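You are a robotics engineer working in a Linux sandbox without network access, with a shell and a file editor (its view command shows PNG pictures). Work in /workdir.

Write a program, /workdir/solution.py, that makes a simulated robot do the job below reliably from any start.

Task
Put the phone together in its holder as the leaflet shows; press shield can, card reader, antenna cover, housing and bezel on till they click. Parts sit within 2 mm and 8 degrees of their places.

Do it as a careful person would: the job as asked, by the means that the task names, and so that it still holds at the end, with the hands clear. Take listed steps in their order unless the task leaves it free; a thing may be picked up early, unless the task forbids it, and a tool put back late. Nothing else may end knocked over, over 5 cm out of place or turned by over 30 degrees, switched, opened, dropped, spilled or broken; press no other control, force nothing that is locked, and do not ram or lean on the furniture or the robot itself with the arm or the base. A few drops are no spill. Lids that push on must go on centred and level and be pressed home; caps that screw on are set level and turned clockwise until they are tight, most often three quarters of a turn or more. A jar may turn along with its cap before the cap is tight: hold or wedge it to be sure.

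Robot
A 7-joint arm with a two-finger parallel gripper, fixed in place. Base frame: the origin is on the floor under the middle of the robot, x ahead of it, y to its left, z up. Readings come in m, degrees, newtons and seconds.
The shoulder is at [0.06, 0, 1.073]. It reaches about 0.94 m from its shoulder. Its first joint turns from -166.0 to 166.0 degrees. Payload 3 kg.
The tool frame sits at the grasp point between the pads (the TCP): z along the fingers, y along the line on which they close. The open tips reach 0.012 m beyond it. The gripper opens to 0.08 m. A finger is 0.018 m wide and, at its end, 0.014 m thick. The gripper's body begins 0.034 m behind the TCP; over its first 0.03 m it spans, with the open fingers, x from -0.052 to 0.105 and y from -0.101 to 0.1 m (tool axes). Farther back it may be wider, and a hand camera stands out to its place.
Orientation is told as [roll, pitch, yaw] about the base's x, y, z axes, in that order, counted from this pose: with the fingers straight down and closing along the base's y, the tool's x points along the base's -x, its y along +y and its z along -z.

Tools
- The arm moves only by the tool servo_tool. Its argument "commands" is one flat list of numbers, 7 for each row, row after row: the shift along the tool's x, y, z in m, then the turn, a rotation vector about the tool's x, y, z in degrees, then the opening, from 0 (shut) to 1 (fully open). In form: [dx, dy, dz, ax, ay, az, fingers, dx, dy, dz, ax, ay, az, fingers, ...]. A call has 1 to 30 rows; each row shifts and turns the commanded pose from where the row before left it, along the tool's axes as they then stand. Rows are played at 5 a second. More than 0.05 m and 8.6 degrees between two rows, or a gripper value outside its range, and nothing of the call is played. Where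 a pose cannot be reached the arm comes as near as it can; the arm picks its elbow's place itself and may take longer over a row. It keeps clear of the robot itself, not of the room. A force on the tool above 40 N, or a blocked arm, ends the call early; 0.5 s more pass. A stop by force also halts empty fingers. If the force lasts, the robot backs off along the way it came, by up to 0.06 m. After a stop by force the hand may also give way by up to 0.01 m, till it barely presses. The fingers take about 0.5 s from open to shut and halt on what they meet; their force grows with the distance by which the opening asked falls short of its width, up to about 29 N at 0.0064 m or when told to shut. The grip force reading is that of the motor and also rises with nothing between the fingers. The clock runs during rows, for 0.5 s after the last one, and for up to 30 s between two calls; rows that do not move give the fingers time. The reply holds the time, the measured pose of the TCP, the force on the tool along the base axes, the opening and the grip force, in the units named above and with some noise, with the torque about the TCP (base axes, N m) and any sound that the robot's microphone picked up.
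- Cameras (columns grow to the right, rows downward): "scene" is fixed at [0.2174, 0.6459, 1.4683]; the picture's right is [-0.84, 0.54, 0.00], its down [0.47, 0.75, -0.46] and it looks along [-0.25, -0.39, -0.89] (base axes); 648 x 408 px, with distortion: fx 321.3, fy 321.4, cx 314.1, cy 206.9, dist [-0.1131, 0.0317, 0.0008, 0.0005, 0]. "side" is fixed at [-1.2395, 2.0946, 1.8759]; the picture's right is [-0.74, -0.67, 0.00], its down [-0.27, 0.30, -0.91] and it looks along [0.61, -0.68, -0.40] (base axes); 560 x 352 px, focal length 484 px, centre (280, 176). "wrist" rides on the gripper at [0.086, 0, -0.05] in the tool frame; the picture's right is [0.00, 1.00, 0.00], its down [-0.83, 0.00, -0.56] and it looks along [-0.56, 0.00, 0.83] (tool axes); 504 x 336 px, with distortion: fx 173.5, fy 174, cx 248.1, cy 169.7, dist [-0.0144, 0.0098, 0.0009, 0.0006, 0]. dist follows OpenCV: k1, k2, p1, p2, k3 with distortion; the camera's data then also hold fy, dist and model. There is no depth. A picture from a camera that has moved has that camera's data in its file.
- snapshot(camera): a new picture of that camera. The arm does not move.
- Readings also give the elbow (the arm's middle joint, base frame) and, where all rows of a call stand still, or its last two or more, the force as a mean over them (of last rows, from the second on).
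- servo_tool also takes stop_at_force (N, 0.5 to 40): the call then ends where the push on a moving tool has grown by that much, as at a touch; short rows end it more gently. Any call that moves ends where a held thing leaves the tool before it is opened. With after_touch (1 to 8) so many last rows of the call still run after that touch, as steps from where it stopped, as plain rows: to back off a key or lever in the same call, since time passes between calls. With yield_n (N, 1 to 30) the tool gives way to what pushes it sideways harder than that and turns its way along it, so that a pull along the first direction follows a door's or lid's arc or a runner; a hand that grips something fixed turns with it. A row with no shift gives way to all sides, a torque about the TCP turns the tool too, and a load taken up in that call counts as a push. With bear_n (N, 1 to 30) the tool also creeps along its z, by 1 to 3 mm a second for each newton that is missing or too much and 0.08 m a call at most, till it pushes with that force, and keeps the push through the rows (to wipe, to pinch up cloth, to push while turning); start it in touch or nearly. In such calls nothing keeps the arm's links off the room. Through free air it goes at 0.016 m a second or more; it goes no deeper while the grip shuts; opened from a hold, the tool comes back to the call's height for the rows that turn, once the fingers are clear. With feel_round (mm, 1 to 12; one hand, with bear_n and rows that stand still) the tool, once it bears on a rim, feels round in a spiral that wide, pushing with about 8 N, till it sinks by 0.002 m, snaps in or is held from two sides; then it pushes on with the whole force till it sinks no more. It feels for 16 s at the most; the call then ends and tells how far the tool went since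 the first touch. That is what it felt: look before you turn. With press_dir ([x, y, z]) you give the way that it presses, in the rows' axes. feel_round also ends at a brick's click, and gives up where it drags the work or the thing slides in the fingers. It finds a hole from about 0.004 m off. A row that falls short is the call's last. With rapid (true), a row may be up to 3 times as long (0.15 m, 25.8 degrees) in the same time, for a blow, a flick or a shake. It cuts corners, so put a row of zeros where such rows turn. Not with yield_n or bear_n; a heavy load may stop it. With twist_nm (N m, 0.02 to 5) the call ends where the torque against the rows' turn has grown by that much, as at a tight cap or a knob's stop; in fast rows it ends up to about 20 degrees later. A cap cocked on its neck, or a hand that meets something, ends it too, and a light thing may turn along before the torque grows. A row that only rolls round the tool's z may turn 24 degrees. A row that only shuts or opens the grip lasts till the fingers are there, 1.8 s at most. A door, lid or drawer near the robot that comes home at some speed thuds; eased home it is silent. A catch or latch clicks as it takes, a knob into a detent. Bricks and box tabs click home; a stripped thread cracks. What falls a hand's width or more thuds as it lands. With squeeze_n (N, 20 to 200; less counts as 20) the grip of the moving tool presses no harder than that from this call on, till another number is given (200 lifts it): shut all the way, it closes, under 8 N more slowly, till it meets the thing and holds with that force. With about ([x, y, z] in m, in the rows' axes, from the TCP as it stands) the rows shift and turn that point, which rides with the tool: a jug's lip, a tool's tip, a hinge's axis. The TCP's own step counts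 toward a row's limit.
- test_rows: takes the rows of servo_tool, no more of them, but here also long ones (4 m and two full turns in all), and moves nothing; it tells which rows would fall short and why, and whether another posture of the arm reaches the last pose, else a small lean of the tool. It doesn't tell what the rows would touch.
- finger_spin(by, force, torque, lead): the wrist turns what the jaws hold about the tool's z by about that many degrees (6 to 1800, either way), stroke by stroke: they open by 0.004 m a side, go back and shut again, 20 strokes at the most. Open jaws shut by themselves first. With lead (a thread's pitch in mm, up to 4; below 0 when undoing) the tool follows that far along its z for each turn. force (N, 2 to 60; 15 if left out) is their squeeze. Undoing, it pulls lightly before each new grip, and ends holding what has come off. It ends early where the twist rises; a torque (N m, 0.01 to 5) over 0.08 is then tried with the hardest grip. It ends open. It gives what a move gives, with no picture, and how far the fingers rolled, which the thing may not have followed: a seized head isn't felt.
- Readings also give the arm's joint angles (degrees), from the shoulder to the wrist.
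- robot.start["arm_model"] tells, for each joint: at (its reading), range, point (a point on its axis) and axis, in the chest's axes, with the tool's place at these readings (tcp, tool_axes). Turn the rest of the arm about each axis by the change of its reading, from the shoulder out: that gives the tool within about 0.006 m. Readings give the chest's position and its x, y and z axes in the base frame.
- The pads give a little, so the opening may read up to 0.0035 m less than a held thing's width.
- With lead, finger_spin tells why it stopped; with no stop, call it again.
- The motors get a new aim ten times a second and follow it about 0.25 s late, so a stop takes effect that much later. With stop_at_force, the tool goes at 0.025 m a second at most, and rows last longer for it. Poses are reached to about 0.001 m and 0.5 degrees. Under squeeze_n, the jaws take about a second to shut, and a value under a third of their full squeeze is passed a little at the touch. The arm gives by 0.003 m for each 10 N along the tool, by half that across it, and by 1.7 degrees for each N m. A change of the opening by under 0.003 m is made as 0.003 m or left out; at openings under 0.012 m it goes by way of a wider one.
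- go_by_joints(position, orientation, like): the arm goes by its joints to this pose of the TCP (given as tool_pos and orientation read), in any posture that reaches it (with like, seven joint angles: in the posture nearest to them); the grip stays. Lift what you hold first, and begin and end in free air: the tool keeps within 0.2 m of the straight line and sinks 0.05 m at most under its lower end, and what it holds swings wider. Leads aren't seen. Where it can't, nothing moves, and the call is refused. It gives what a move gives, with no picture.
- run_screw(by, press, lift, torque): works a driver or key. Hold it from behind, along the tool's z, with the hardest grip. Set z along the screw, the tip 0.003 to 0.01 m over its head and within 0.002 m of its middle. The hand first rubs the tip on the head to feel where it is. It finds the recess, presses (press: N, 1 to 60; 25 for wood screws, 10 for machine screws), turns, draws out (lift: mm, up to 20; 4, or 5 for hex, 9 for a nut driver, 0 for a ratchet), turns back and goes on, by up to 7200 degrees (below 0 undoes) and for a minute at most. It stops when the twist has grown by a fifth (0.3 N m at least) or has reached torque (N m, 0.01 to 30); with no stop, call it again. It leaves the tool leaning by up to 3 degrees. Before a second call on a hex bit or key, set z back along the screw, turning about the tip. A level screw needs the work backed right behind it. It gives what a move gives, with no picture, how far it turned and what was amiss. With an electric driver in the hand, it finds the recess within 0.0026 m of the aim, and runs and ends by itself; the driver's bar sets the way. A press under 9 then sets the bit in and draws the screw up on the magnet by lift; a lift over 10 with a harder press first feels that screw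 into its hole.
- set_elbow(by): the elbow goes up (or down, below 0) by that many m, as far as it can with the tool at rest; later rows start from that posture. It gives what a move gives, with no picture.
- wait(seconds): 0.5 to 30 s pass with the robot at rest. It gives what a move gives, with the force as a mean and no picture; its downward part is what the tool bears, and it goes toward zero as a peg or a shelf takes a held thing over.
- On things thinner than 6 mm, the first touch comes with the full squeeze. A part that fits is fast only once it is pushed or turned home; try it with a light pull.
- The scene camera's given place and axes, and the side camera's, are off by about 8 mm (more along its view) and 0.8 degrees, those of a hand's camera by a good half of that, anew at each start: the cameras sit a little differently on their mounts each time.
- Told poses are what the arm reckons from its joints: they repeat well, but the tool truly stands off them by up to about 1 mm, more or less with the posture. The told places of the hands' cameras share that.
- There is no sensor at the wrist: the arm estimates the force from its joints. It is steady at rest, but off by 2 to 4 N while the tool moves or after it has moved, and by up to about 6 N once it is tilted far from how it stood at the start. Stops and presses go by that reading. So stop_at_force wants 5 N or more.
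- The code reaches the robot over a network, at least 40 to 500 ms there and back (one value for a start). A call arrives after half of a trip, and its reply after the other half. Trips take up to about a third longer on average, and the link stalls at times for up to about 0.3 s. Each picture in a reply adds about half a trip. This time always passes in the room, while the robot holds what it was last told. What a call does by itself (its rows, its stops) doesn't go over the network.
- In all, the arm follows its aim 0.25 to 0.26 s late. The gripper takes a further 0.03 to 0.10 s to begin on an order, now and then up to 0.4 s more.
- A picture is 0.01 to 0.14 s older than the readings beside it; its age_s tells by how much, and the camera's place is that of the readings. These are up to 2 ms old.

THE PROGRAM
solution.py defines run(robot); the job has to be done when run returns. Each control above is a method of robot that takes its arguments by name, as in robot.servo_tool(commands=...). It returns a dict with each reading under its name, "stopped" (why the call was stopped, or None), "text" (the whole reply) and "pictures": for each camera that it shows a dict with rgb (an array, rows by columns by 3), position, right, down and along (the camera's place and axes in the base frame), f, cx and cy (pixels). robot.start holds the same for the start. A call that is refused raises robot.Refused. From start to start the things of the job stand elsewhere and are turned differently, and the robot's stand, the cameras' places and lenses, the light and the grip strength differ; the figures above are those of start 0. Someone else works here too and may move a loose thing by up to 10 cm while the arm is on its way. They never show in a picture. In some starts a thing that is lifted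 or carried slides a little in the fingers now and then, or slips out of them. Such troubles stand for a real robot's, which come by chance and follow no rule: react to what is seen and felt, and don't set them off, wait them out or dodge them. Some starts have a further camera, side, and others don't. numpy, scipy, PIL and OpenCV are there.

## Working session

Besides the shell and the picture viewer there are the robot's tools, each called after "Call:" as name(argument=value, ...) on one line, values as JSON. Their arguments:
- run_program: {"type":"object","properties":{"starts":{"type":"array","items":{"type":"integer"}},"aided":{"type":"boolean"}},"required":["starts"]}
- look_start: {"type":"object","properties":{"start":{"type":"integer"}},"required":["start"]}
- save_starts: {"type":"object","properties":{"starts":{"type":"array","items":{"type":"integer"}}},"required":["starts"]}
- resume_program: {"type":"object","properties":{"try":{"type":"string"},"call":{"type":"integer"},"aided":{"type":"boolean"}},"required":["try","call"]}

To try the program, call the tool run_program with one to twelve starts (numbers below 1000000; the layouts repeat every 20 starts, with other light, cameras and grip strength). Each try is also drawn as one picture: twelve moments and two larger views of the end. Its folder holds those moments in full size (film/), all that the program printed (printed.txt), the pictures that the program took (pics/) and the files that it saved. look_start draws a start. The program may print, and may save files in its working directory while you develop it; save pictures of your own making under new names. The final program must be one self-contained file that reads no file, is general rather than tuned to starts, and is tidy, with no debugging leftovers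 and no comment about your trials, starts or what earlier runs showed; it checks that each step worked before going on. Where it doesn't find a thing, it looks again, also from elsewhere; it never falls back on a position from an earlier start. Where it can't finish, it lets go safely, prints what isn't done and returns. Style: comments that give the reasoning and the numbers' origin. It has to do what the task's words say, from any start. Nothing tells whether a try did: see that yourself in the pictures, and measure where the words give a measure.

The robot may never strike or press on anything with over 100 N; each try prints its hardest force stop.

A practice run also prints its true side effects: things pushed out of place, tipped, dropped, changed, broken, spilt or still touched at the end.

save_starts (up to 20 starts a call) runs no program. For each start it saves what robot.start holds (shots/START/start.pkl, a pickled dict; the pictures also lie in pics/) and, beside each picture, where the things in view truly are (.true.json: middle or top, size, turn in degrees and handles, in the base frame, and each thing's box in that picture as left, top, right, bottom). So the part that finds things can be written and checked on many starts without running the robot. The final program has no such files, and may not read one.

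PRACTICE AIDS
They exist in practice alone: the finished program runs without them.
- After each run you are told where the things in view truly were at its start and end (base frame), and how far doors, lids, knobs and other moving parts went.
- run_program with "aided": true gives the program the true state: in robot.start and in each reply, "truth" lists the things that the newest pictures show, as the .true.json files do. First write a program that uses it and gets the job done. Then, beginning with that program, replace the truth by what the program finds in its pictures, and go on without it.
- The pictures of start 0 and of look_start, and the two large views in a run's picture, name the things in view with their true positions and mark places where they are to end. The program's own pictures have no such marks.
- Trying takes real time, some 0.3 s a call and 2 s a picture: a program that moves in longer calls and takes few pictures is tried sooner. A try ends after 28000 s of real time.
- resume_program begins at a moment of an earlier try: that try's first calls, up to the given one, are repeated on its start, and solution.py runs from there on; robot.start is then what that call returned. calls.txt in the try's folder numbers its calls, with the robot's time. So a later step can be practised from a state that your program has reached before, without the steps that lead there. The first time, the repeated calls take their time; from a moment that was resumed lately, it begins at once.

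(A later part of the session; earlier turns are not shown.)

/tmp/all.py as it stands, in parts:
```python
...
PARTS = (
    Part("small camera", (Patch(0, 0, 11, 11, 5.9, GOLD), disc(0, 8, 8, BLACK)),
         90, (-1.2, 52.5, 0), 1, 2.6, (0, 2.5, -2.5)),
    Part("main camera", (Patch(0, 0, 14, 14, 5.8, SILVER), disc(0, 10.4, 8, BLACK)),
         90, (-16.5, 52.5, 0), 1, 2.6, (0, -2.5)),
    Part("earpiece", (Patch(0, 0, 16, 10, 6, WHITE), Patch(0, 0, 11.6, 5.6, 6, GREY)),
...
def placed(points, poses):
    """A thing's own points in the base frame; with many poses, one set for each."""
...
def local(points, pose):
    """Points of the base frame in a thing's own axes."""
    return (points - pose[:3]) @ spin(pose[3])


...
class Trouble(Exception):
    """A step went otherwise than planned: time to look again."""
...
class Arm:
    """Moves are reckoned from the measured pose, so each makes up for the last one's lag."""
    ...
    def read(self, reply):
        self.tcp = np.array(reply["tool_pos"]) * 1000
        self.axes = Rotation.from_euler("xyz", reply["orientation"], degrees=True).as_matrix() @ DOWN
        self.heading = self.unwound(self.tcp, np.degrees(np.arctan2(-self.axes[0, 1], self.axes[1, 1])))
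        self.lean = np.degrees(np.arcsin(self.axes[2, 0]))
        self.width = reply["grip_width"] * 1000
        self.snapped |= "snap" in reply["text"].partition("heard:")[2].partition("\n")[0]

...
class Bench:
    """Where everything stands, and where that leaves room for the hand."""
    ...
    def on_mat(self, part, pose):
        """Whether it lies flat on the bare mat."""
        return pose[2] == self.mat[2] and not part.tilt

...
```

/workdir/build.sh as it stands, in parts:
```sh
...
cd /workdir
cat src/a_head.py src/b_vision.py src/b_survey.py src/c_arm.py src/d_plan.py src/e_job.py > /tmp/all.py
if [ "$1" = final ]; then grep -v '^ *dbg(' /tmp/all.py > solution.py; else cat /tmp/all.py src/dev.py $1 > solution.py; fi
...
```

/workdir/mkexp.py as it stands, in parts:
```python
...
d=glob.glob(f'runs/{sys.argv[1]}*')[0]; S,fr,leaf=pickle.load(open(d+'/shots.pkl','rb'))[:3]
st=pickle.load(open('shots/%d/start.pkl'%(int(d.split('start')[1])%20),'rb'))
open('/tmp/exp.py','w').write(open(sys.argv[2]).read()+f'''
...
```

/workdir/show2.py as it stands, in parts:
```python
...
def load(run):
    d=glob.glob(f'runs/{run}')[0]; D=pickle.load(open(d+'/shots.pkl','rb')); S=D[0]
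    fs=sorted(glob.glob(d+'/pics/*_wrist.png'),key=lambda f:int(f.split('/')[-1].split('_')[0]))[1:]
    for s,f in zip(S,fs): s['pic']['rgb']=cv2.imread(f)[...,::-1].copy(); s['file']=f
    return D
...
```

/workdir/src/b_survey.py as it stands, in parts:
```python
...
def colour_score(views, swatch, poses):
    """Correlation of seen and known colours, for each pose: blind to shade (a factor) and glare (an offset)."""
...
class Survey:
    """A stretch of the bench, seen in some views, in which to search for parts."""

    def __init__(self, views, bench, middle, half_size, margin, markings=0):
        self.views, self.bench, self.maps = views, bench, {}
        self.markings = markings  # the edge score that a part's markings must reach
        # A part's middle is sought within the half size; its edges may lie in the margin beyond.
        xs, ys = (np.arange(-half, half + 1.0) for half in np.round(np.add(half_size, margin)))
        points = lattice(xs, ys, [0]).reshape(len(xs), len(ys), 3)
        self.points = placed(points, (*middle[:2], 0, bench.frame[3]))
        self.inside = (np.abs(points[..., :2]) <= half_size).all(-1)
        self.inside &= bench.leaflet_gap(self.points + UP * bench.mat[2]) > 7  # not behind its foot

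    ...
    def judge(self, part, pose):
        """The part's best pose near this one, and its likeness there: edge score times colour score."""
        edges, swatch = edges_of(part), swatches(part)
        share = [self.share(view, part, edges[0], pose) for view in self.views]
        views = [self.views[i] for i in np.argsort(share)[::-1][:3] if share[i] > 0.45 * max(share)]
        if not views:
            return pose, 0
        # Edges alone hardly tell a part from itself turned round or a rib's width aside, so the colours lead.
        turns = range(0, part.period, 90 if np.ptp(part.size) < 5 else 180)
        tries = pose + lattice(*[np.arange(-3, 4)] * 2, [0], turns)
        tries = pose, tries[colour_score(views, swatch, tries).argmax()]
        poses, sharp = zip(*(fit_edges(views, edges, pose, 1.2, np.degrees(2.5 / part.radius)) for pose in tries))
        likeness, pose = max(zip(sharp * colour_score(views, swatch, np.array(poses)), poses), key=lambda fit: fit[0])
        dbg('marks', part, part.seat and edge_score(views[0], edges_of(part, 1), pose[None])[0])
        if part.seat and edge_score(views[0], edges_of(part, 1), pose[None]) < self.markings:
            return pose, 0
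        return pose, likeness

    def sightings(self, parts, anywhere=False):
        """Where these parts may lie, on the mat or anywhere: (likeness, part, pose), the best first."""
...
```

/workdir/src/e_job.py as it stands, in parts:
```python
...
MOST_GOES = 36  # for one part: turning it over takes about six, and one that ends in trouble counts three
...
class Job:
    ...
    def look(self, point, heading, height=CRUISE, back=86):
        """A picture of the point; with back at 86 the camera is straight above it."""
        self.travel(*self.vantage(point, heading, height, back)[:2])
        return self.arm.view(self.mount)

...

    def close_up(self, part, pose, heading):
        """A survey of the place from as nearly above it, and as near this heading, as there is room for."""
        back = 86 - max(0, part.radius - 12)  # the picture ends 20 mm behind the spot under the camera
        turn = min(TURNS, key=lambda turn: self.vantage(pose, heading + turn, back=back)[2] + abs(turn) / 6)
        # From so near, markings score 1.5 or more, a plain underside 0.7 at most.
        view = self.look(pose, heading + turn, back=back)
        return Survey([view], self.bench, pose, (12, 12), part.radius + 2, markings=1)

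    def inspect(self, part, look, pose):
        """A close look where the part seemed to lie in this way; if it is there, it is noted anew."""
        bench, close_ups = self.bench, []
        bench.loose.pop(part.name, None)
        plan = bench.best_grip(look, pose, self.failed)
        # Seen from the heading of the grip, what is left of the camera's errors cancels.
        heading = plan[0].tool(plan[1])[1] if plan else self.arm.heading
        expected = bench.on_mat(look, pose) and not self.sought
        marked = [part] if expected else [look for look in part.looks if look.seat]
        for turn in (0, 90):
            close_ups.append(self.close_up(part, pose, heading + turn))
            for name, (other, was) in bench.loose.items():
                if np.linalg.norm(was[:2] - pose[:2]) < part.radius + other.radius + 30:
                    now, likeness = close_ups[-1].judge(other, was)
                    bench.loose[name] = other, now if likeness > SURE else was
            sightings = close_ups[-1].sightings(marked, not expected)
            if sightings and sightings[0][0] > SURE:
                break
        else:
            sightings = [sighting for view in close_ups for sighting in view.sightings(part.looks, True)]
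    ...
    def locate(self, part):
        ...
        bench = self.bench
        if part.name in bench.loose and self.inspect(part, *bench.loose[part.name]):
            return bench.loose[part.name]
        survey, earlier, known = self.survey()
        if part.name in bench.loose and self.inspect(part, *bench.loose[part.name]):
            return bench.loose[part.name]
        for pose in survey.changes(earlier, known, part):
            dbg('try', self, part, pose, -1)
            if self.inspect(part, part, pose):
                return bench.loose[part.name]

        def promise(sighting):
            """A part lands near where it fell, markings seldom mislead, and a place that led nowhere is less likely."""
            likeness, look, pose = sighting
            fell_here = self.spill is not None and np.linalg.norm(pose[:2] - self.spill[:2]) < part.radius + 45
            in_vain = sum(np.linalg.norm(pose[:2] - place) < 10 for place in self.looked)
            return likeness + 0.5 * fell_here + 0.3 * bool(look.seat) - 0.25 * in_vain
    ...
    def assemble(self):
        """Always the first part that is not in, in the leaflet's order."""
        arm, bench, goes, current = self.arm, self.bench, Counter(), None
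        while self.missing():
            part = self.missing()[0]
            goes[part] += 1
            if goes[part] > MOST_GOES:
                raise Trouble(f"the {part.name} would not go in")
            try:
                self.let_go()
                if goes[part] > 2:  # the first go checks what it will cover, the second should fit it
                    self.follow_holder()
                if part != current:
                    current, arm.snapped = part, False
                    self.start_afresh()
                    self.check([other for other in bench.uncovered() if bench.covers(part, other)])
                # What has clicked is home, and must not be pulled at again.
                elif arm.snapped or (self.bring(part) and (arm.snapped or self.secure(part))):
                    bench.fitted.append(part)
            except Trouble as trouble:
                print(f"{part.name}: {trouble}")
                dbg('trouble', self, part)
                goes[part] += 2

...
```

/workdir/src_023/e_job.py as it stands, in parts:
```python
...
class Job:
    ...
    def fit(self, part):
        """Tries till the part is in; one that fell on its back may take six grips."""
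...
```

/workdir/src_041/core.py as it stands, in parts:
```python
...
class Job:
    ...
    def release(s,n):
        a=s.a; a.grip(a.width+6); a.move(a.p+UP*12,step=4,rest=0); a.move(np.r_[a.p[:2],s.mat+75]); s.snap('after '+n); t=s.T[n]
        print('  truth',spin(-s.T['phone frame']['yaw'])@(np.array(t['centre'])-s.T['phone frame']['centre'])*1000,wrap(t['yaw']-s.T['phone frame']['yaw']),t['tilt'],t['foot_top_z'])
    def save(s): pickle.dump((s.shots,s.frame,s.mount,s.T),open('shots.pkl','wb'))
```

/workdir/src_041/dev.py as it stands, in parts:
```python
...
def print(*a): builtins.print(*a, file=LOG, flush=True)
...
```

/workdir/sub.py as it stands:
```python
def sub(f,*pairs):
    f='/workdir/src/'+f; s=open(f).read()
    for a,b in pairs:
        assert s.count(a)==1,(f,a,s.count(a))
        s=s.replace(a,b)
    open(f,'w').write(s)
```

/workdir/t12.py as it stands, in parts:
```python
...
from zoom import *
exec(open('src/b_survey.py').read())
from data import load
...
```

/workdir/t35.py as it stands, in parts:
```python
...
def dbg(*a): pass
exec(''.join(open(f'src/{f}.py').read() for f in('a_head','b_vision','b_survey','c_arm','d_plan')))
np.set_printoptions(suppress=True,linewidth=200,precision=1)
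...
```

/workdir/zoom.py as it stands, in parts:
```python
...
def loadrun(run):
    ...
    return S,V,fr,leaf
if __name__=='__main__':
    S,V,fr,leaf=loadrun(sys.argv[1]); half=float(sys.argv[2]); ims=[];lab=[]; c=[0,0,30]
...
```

View /workdir/v/a.png

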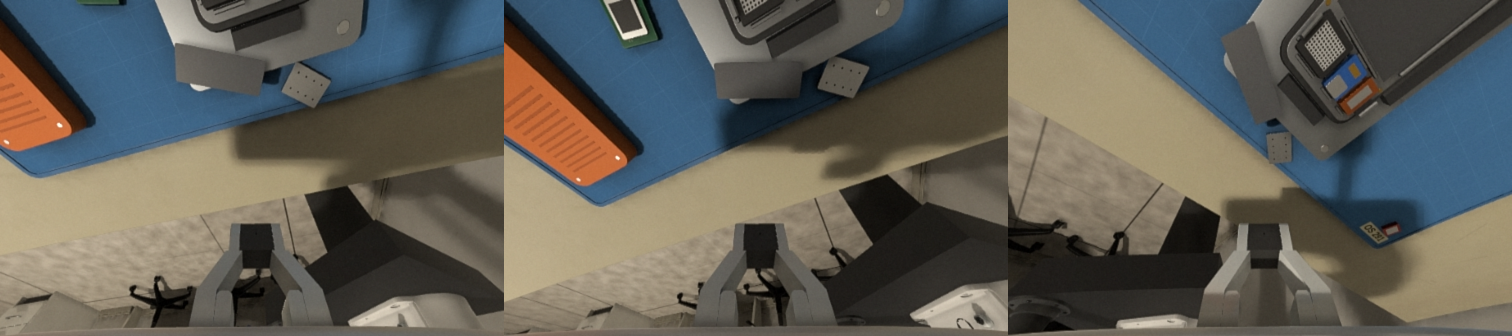

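```bash
cd /workdir && python - <<'E'
from sub import sub
sub('b_survey.py',
('''margin, markings=0):
''','''margin, markings=0, changed=False):
'''),
('''        # A part's middle is sought''','''        self.changed = changed  # whether something is known to have come to lie here
        # A part's middle is sought'''),
('''        likeness, pose = max(zip(sharp * colour_score(views, swatch, np.array(poses)), poses), key=lambda fit: fit[0])
''','''        colours = colour_score(views, swatch, np.array(poses))
        # A plain face has no colour to show against the grey holder; its outline then counts by half.
        if self.changed and not part.seat and not self.bench.on_mat(part, pose):
            colours = np.maximum(colours, 0.5)
        likeness, pose = max(zip(sharp * colours, poses), key=lambda fit: fit[0])
'''))
sub('e_job.py',
('''    def close_up(self, part, pose, heading):''','''    def close_up(self, part, pose, heading, changed=False):'''),
('''        # From so near, markings score 1.5 or more, a plain underside 0.7 at most.
        view = self.look(pose, heading + turn, back=back)
        return Survey([view], self.bench, pose, (12, 12), part.radius + 2, markings=1)
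''','''        view = self.look(pose, heading + turn, back=back)
        doubt = np.clip(part.radius * changed, 12, 25)  # a change may show at one end of the part only
        # From so near, markings score 1.5 or more, a plain underside 0.7 at most.
        return Survey([view], self.bench, pose, (doubt, doubt), part.radius + 2, markings=1, changed=changed)
'''),
("    def inspect(self, part, look, pose):","    def inspect(self, part, look, pose, changed=False):"),
("self.close_up(part, pose, heading + turn))\n            for name","self.close_up(part, pose, heading + turn, changed))\n            for name"),
("            if self.inspect(part, part, pose):","            if self.inspect(part, part, pose, changed=True):"),
("            if goes[part] > MOST_GOES:\n                raise Trouble(f\"the {part.name} would not go in\")\n",
 "            if goes[part] > MOST_GOES:\n                raise Trouble(f\"the {part.name} would not go in\")\n            if self.misses > 3:  # by then it was sought from all three sets of stations, and again from the first\n                raise Trouble(f\"the {part.name} is lost\")\n"))
E
cat > t36.py <<'E'
import sys,re,glob,time; args=sys.argv[1:]; sys.argv=['x']
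exec(open('zoom.py').read().split("if __name__")[0])
for f in ('b_survey','c_arm','d_plan','e_job'): exec(open(f'src/{f}.py').read())
def dbg(*a): pass
np.set_printoptions(suppress=True,precision=0,linewidth=200)
import pickle
for run in args:
    L=open(f'runs/{run}/log.txt').read().split('\n'); cases=[]
    for i,l in enumerate(L):
        m=re.match(r' *\d+ +\d+ p(\d+) try (.*) up .* like -1.00 at \[(.*?)\]',l)
        n=m and re.match(r' *\d+ +\d+ p(\d+) inspect (.*?) like (\S+) at (\[.*?\])',L[i+1])
        if n and int(n[1])-int(m[1])==2: cases.append((int(m[1]),m[2],np.array(m[3].split(),float),n[2][len(m[2]):],n[3],n[4]))
    if not cases: continue
    S,V,fr,leaf=loadrun(run)
    class R: start=pickle.load(open('shots/%d/start.pkl'%(int(run.split('start')[1])%20),'rb'))
    for k,name,at,*old in cases:
        B=Bench(Arm(R),fr.copy()); B.leaflet=leaf; j=[p.name for p in PARTS].index(name); p=PARTS[j]; B.fitted=list(PARTS[:j]); T=S[k]['truth']
        tp=lambda t:np.r_[np.array(t['centre'][:2])*1000,t['foot_top_z'][0]*1000,t['yaw']]
        B.loose={o.name:(o,np.r_[tp(T[o.name])[:2],fr[2],T[o.name]['yaw']]) for o in PARTS[j+1:]}
        q=np.r_[placed(at,fr),fr[3]]; d=np.clip(p.radius,12,25); t0=time.time()
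        s=sorted((x for v in V[k:k+2] for x in Survey([v],B,q,(d,d),p.radius+2,markings=1,changed=True).sightings(p.looks,True)),key=lambda x:-x[0])
        t=tp(T[name]); print(run,k,name,'true',local(t[:3],fr),'t%d'%T[name]['tilt'],'old',*old,'%.0fs'%(time.time()-t0))
        print('     ',*['%.2f %s/%d%s %s e%.0f |'%(a,'up' if l.seat else 'ov',l.tilt,l.size,local(c[:3],fr),np.hypot(*(c-t)[:2])) for a,l,c in s[:3]],flush=True)
E
(OMP_NUM_THREADS=1 timeout 560 python t36.py 043_start433 043_start438 $(cd runs; ls -d 043_start42* 043_start432 043_start435 043_start436) > /tmp/a1.txt 2>&1 &) ; OMP_NUM_THREADS=1 timeout 560 python t36.py $(cd runs; ls -d 038*) > /tmp/a2.txt 2>&1; sleep 10; cat /tmp/a1.txt /tmp/a2.txt | sed 's/\. */ /g; s/0 \([0-9][0-9]\) \(ov\|up\)/.\1 \2/g' | cut -c1-190
```

```text
043_start433 61 antenna cover true [ -27 -100 -1 ] t145 old  over/50 [15 48 ] 0 44 [ -29 -101 0 ] 100s
      .64 ov/0[48 4 ] [-27 -88 18 ] e13 | .60 ov/0[48 4 ] [-17 -85 18 ] e18 | .59 ov/30[18 48 ] [ -29 -100 0 ] e2 |
043_start433 183 antenna cover true [ -27 -100 -1 ] t145 old  over/50 [15 48 ] 0 42 [ -29 -101 0 ] 85s
      .54 ov/0[48 4 ] [-43 -74 18 ] e31 | .53 ov/30[18 44 ] [-34 -73 32 ] e29 | .51 ov/50[15 48 ] [-20 -81 18 ] e21 |
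043_start438 104 haptic motor true [ 33 -54 18 ] t90 old  over [18 6 ] 1 65 [ 33 -54 18 ] 19s
      1 64 ov/0[18 6 ] [ 34 -54 18 ] e0 | 1 50 ov/0[18 6 ] [ 34 -55 18 ] e0 | 1 36 ov/0[18 6 ] [ 34 -52 18 ] e2 |
043_start438 134 haptic motor true [ 33 -54 18 ] t90 old  over [18 6 ] 1 63 [ 33 -54 18 ] 20s
      1 63 ov/0[18 6 ] [ 34 -54 18 ] e0 | 1 50 ov/0[18 6 ] [ 34 -55 18 ] e0 | 1 33 ov/0[18 6 ] [ 34 -52 18 ] e2 |
043_start438 162 haptic motor true [ 34 -47 18 ] t90 old  over [18 6 ] 1 70 [ 34 -47 18 ] 21s
      1 70 ov/0[18 6 ] [ 34 -47 18 ] e0 | 1 64 ov/0[18 6 ] [ 34 -46 18 ] e1 | 1 23 ov/50[10 18 ] [ 36 -47 18 ] e2 |
043_start438 190 haptic motor true [ 40 -47 18 ] t180 old  over [ 9 18 ] 1 63 [ 40 -47 18 ] 18s
      1 63 ov/0[ 9 18 ] [ 40 -46 18 ] e0 | 1 63 ov/0[ 9 18 ] [ 40 -46 18 ] e0 | 1 15 ov/30[ 9 18 ] [ 40 -47 24 ] e1 |
043_start438 208 haptic motor true [ 40 -47 18 ] t180 old  over [ 9 18 ] 1 65 [ 40 -47 18 ] 19s
      1 65 ov/0[ 9 18 ] [ 40 -46 18 ] e0 | 1 42 ov/0[ 9 18 ] [ 40 -47 18 ] e0 | 1 13 ov/30[ 9 18 ] [ 40 -45 24 ] e1 |
043_start438 245 antenna cover true [-28 -81 18 ] t180 old  over [18 48 ] 0 39 [ -16 -106 0 ] 101s
      1 01 ov/0[48 4 ] [ -5 -66 28 ] e28 | .92 ov/0[18 48 ] [-28 -81 18 ] e0 | .80 ov/0[18 48 ] [ -5 -68 28 ] e26 |
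038_start341 150 pouch battery true [-23 2 29 ] t7 old  up/30 [48 49 ] 0 90 [-23 2 28 ] 126s
      .90 up/30[48 49 ] [-23 2 28 ] e0 | .85 ov/30[48 49 ] [-23 9 0 ] e7 | .84 up/0[48 52 ] [-23 1 28 ] e1 |
038_start342 147 antenna cover true [-93 -15 0 ] t180 old  over [18 48 ] 1 36 [-92 -16 0 ] 19s
      1 36 ov/0[18 48 ] [-92 -16 0 ] e1 | .85 ov/0[18 48 ] [-92 -15 0 ] e1 | .76 ov/0[18 48 ] [-92 -16 0 ] e1 |
038_start344 73 earpiece true [173 2 -0 ] t0 old  over [16 6 ] 0 78 [-43 -17 18 ] 12s
      .98 ov/0[16 6 ] [-43 -17 18 ] e216 | .95 ov/0[16 6 ] [-43 6 18 ] e215 | .77 ov/0[16 6 ] [-43 -5 18 ] e216 |
038_start344 136 charging port true [78 5 -0 ] t180 old  over [12 18 ] 1 26 [79 5 0 ] 8s
      1 26 ov/0[12 18 ] [78 5 0 ] e1 | 1 22 ov/0[12 18 ] [78 5 0 ] e0 | 1 11 ov/0[18 5 ] [81 5 0 ] e3 |
038_start344 166 loudspeaker true [81 25 -0 ] t180 old  over [18 20 ] 1 21 [85 24 0 ] 6s
      1 20 ov/0[18 20 ] [85 24 0 ] e4 | 1 18 ov/0[18 20 ] [84 24 0 ] e3 | .91 ov/0[20 6 ] [86 30 0 ] e7 |
038_start344 186 loudspeaker true [81 25 -0 ] t180 old  over [18 20 ] 1 28 [83 26 0 ] 3s
      1 28 ov/0[18 20 ] [83 25 0 ] e1 | 1 23 ov/0[18 20 ] [84 24 0 ] e3 | 1 21 ov/0[18 20 ] [81 26 0 ] e0 |
038_start345 88 card reader true [19 33 31 ] t6 old  up [16 17 ] 0 00 [-95 -72 0 ] 1s
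      .00 up/0[16 17 ] [-95 -72 0 ] e155 | .00 up/0[16 17 ] [-85 -74 0 ] e149 | .00 up/0[16 17 ] [-84 -94 0 ] e163 |
038_start345 90 card reader true [19 33 31 ] t6 old  up/50 [16 14 ] 0 20 [ 41 -84 0 ] 9s
      .74 ov/0[16 17 ] [ 40 -79 18 ] e114 | .63 ov/0[17 4 ] [ 46 -84 18 ] e119 | .63 ov/30[16 17 ] [ 54 -79 0 ] e117 |
038_start347 119 loudspeaker true [74 -7 0 ] t165 old  over [18 20 ] 0 68 [78 -7 4 ] 10s
      .68 ov/0[18 20 ] [78 -6 4 ] e4 | .67 ov/30[18 20 ] [77 -6 0 ] e4 | .67 ov/30[18 20 ] [77 -6 0 ] e4 |
038_start347 155 loudspeaker true [71 -7 0 ] t166 old  over [20 6 ] 0 64 [78 -2 0 ] 14s
      .64 ov/0[20 6 ] [79 -2 0 ] e9 | .63 ov/50[16 20 ] [75 -5 0 ] e5 | .63 ov/30[18 20 ] [74 -5 0 ] e4 |
038_start353 130 charging port true [ 56 -46 -0 ] t90 old  over [12 18 ] 1 19 [ 62 -47 0 ] 24s
      1 19 ov/0[12 18 ] [ 62 -47 0 ] e6 | 1 07 ov/0[18 5 ] [ 56 -45 0 ] e2 | 1 05 ov/0[18 5 ] [ 56 -49 0 ] e3 |
038_start353 167 loudspeaker true [56 -7 -0 ] t49 old  up/50 [17 18 ] 0 91 [56 -7 0 ] 15s
      .93 ov/0[20 6 ] [51 -5 0 ] e5 | .92 ov/0[20 6 ] [51 -8 0 ] e5 | .91 up/50[17 18 ] [56 -7 0 ] e1 |
038_start357 127 main board true [-72 -31 -0 ] t180 old  over [22 50 ] 1 29 [-72 -31 0 ] 54s
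      1 30 ov/0[22 50 ] [-72 -31 0 ] e1 | 1 21 ov/0[22 50 ] [-69 -31 0 ] e3 | 1 04 ov/0[22 50 ] [-71 -31 0 ] e2 |
038_start357 155 shield can true [81 41 -0 ] t180 old  over [19 27 ] 2 26 [81 41 0 ] 9s
      2 26 ov/0[19 27 ] [81 41 0 ] e0 | 2 26 ov/0[19 27 ] [82 41 0 ] e0 | 2 17 ov/0[19 27 ] [81 41 0 ] e0 |
038_start357 173 shield can true [232 43 -7 ] t69 old  over [27 4 ] 1 37 [226 46 0 ] 12s
      1 37 ov/0[27 4 ] [227 46 0 ] e6 | 1 24 ov/0[27 4 ] [227 43 0 ] e5 | .87 ov/0[27 4 ] [226 46 -7 ] e6 |
038_start357 226 pouch battery true [-89 21 -0 ] t180 old  over [48 52 ] 1 28 [-85 21 0 ] 101s
      1 28 ov/0[48 52 ] [-85 21 0 ] e4 | 1 27 ov/0[48 52 ] [-85 21 0 ] e4 | .81 ov/0[48 52 ] [-88 24 0 ] e3 |
```

```bash
cd /workdir && cat build.sh && wc -l src/*.py && diff -r src src_041 | head -250
```

```text
#!/bin/bash
cd /workdir
cat src/a_head.py src/b_vision.py src/b_survey.py src/c_arm.py src/d_plan.py src/e_job.py > /tmp/all.py
if [ "$1" = final ]; then grep -v '^ *dbg(' /tmp/all.py > solution.py; else cat /tmp/all.py src/dev.py $1 > solution.py; fi
python -c "import ast;ast.parse(open('/workdir/solution.py').read())"; wc -l solution.py
   189 src/a_head.py
   190 src/b_survey.py
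   221 src/b_vision.py
   129 src/c_arm.py
   214 src/core.py
   298 src/d_plan.py
    85 src/dev.py
    11 src/e1.py
    25 src/e2.py
   537 src/e_job.py
  1899 total
diff -r src/a_head.py src_041/a_head.py
112d111
< # In the order of the leaflet's steps.
diff -r src/b_survey.py src_041/b_survey.py
1d0
< # ---------------------------------------------------------------- telling the parts
59c58
<     def __init__(self, views, bench, middle, half_size, margin, markings=0, changed=False):
---
>     def __init__(self, views, bench, middle, half_size, margin, markings=0):
62d60
<         self.changed = changed  # whether something is known to have come to lie here
162,166c160
<         colours = colour_score(views, swatch, np.array(poses))
<         # A plain face has no colour to show against the grey holder; its outline then counts by half.
<         if self.changed and not part.seat and not self.bench.on_mat(part, pose):
<             colours = np.maximum(colours, 0.5)
<         likeness, pose = max(zip(sharp * colours, poses), key=lambda fit: fit[0])
---
>         likeness, pose = max(zip(sharp * colour_score(views, swatch, np.array(poses)), poses), key=lambda fit: fit[0])
diff -r src/c_arm.py src_041/c_arm.py
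30a31
>         self.push = reply["wrist_force"][2]
123c124
<         dbg('press', sunk, 0, self.snapped)
---
>         dbg('press', sunk, self.push, self.snapped)
diff -r src/e_job.py src_041/e_job.py
4d3
< MOST_GOES = 36  # for one part: turning it over takes about six, and one that ends in trouble counts three
186c185
<     def close_up(self, part, pose, heading, changed=False):
---
>     def close_up(self, part, pose, heading):
190,191d188
<         view = self.look(pose, heading + turn, back=back)
<         doubt = np.clip(part.radius * changed, 12, 25)  # a change may show at one end of the part only
193c190,191
<         return Survey([view], self.bench, pose, (doubt, doubt), part.radius + 2, markings=1, changed=changed)
---
>         view = self.look(pose, heading + turn, back=back)
>         return Survey([view], self.bench, pose, (12, 12), part.radius + 2, markings=1)
195c193
<     def inspect(self, part, look, pose, changed=False):
---
>     def inspect(self, part, look, pose):
205c203
<             close_ups.append(self.close_up(part, pose, heading + turn, changed))
---
>             close_ups.append(self.close_up(part, pose, heading + turn))
245c243
<             if self.inspect(part, part, pose, changed=True):
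---
>             if self.inspect(part, part, pose):
270d267
<         """The open fingers go down beside the part till they touch, rise to the grip's height and shut."""
319,320c316,317
<     def set_down(self):
<         """Lowers the held part onto a free spot of the mat; its pose there, and how much too high it stands."""
---
>     def put_aside(self):
>         grip = self.held
322,324c319,321
<         pose = self.bench.free_pose(self.held)
<         tcp, heading = self.held.tool(pose)
<         self.travel(tcp, heading, self.held.lean)
---
>         pose = self.bench.free_pose(grip)
>         tcp, heading = grip.tool(pose)
>         self.travel(tcp, heading, grip.lean)
326,335c323,324
<         return pose, self.arm.touch(tcp[2] + self.lead, beyond=self.lead)
< 
<     def put_aside(self):
<         part = self.held.part
<         pose, high = self.set_down()
<         dbg('aside', self, high)
<         if high > 2.5:  # the thinnest part is 3.6: one has come to lie there since the last look
<             self.bench.loose["unseen"] = replace(part, name="unseen"), pose
<             pose, _ = self.set_down()
<             dbg('aside', self, _)
---
>         self.arm.touch(tcp[2] + self.lead, beyond=self.lead)
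>         dbg('aside', self, self.arm.tcp[2] - tcp[2] - self.lead)
337c326
<         self.bench.loose[part.name] = part, pose
---
>         self.bench.loose[grip.part.name] = grip.part, pose
459d447
<         """The part counts as loose again, to be sought at its seat first."""
499c487
<         """Always the first part that is not in, in the leaflet's order."""
---
>         """Always the first part that is not in. One that fell on its back may take six goes."""
504c492
<             if goes[part] > MOST_GOES:
---
>             if goes[part] > 36:
506,507d493
<             if self.misses > 3:  # by then it was sought from all three sets of stations, and again from the first
<                 raise Trouble(f"the {part.name} is lost")
510c496
<                 if goes[part] > 2:  # the first go checks what it will cover, the second should fit it
---
>                 if goes[part] > 2:
```

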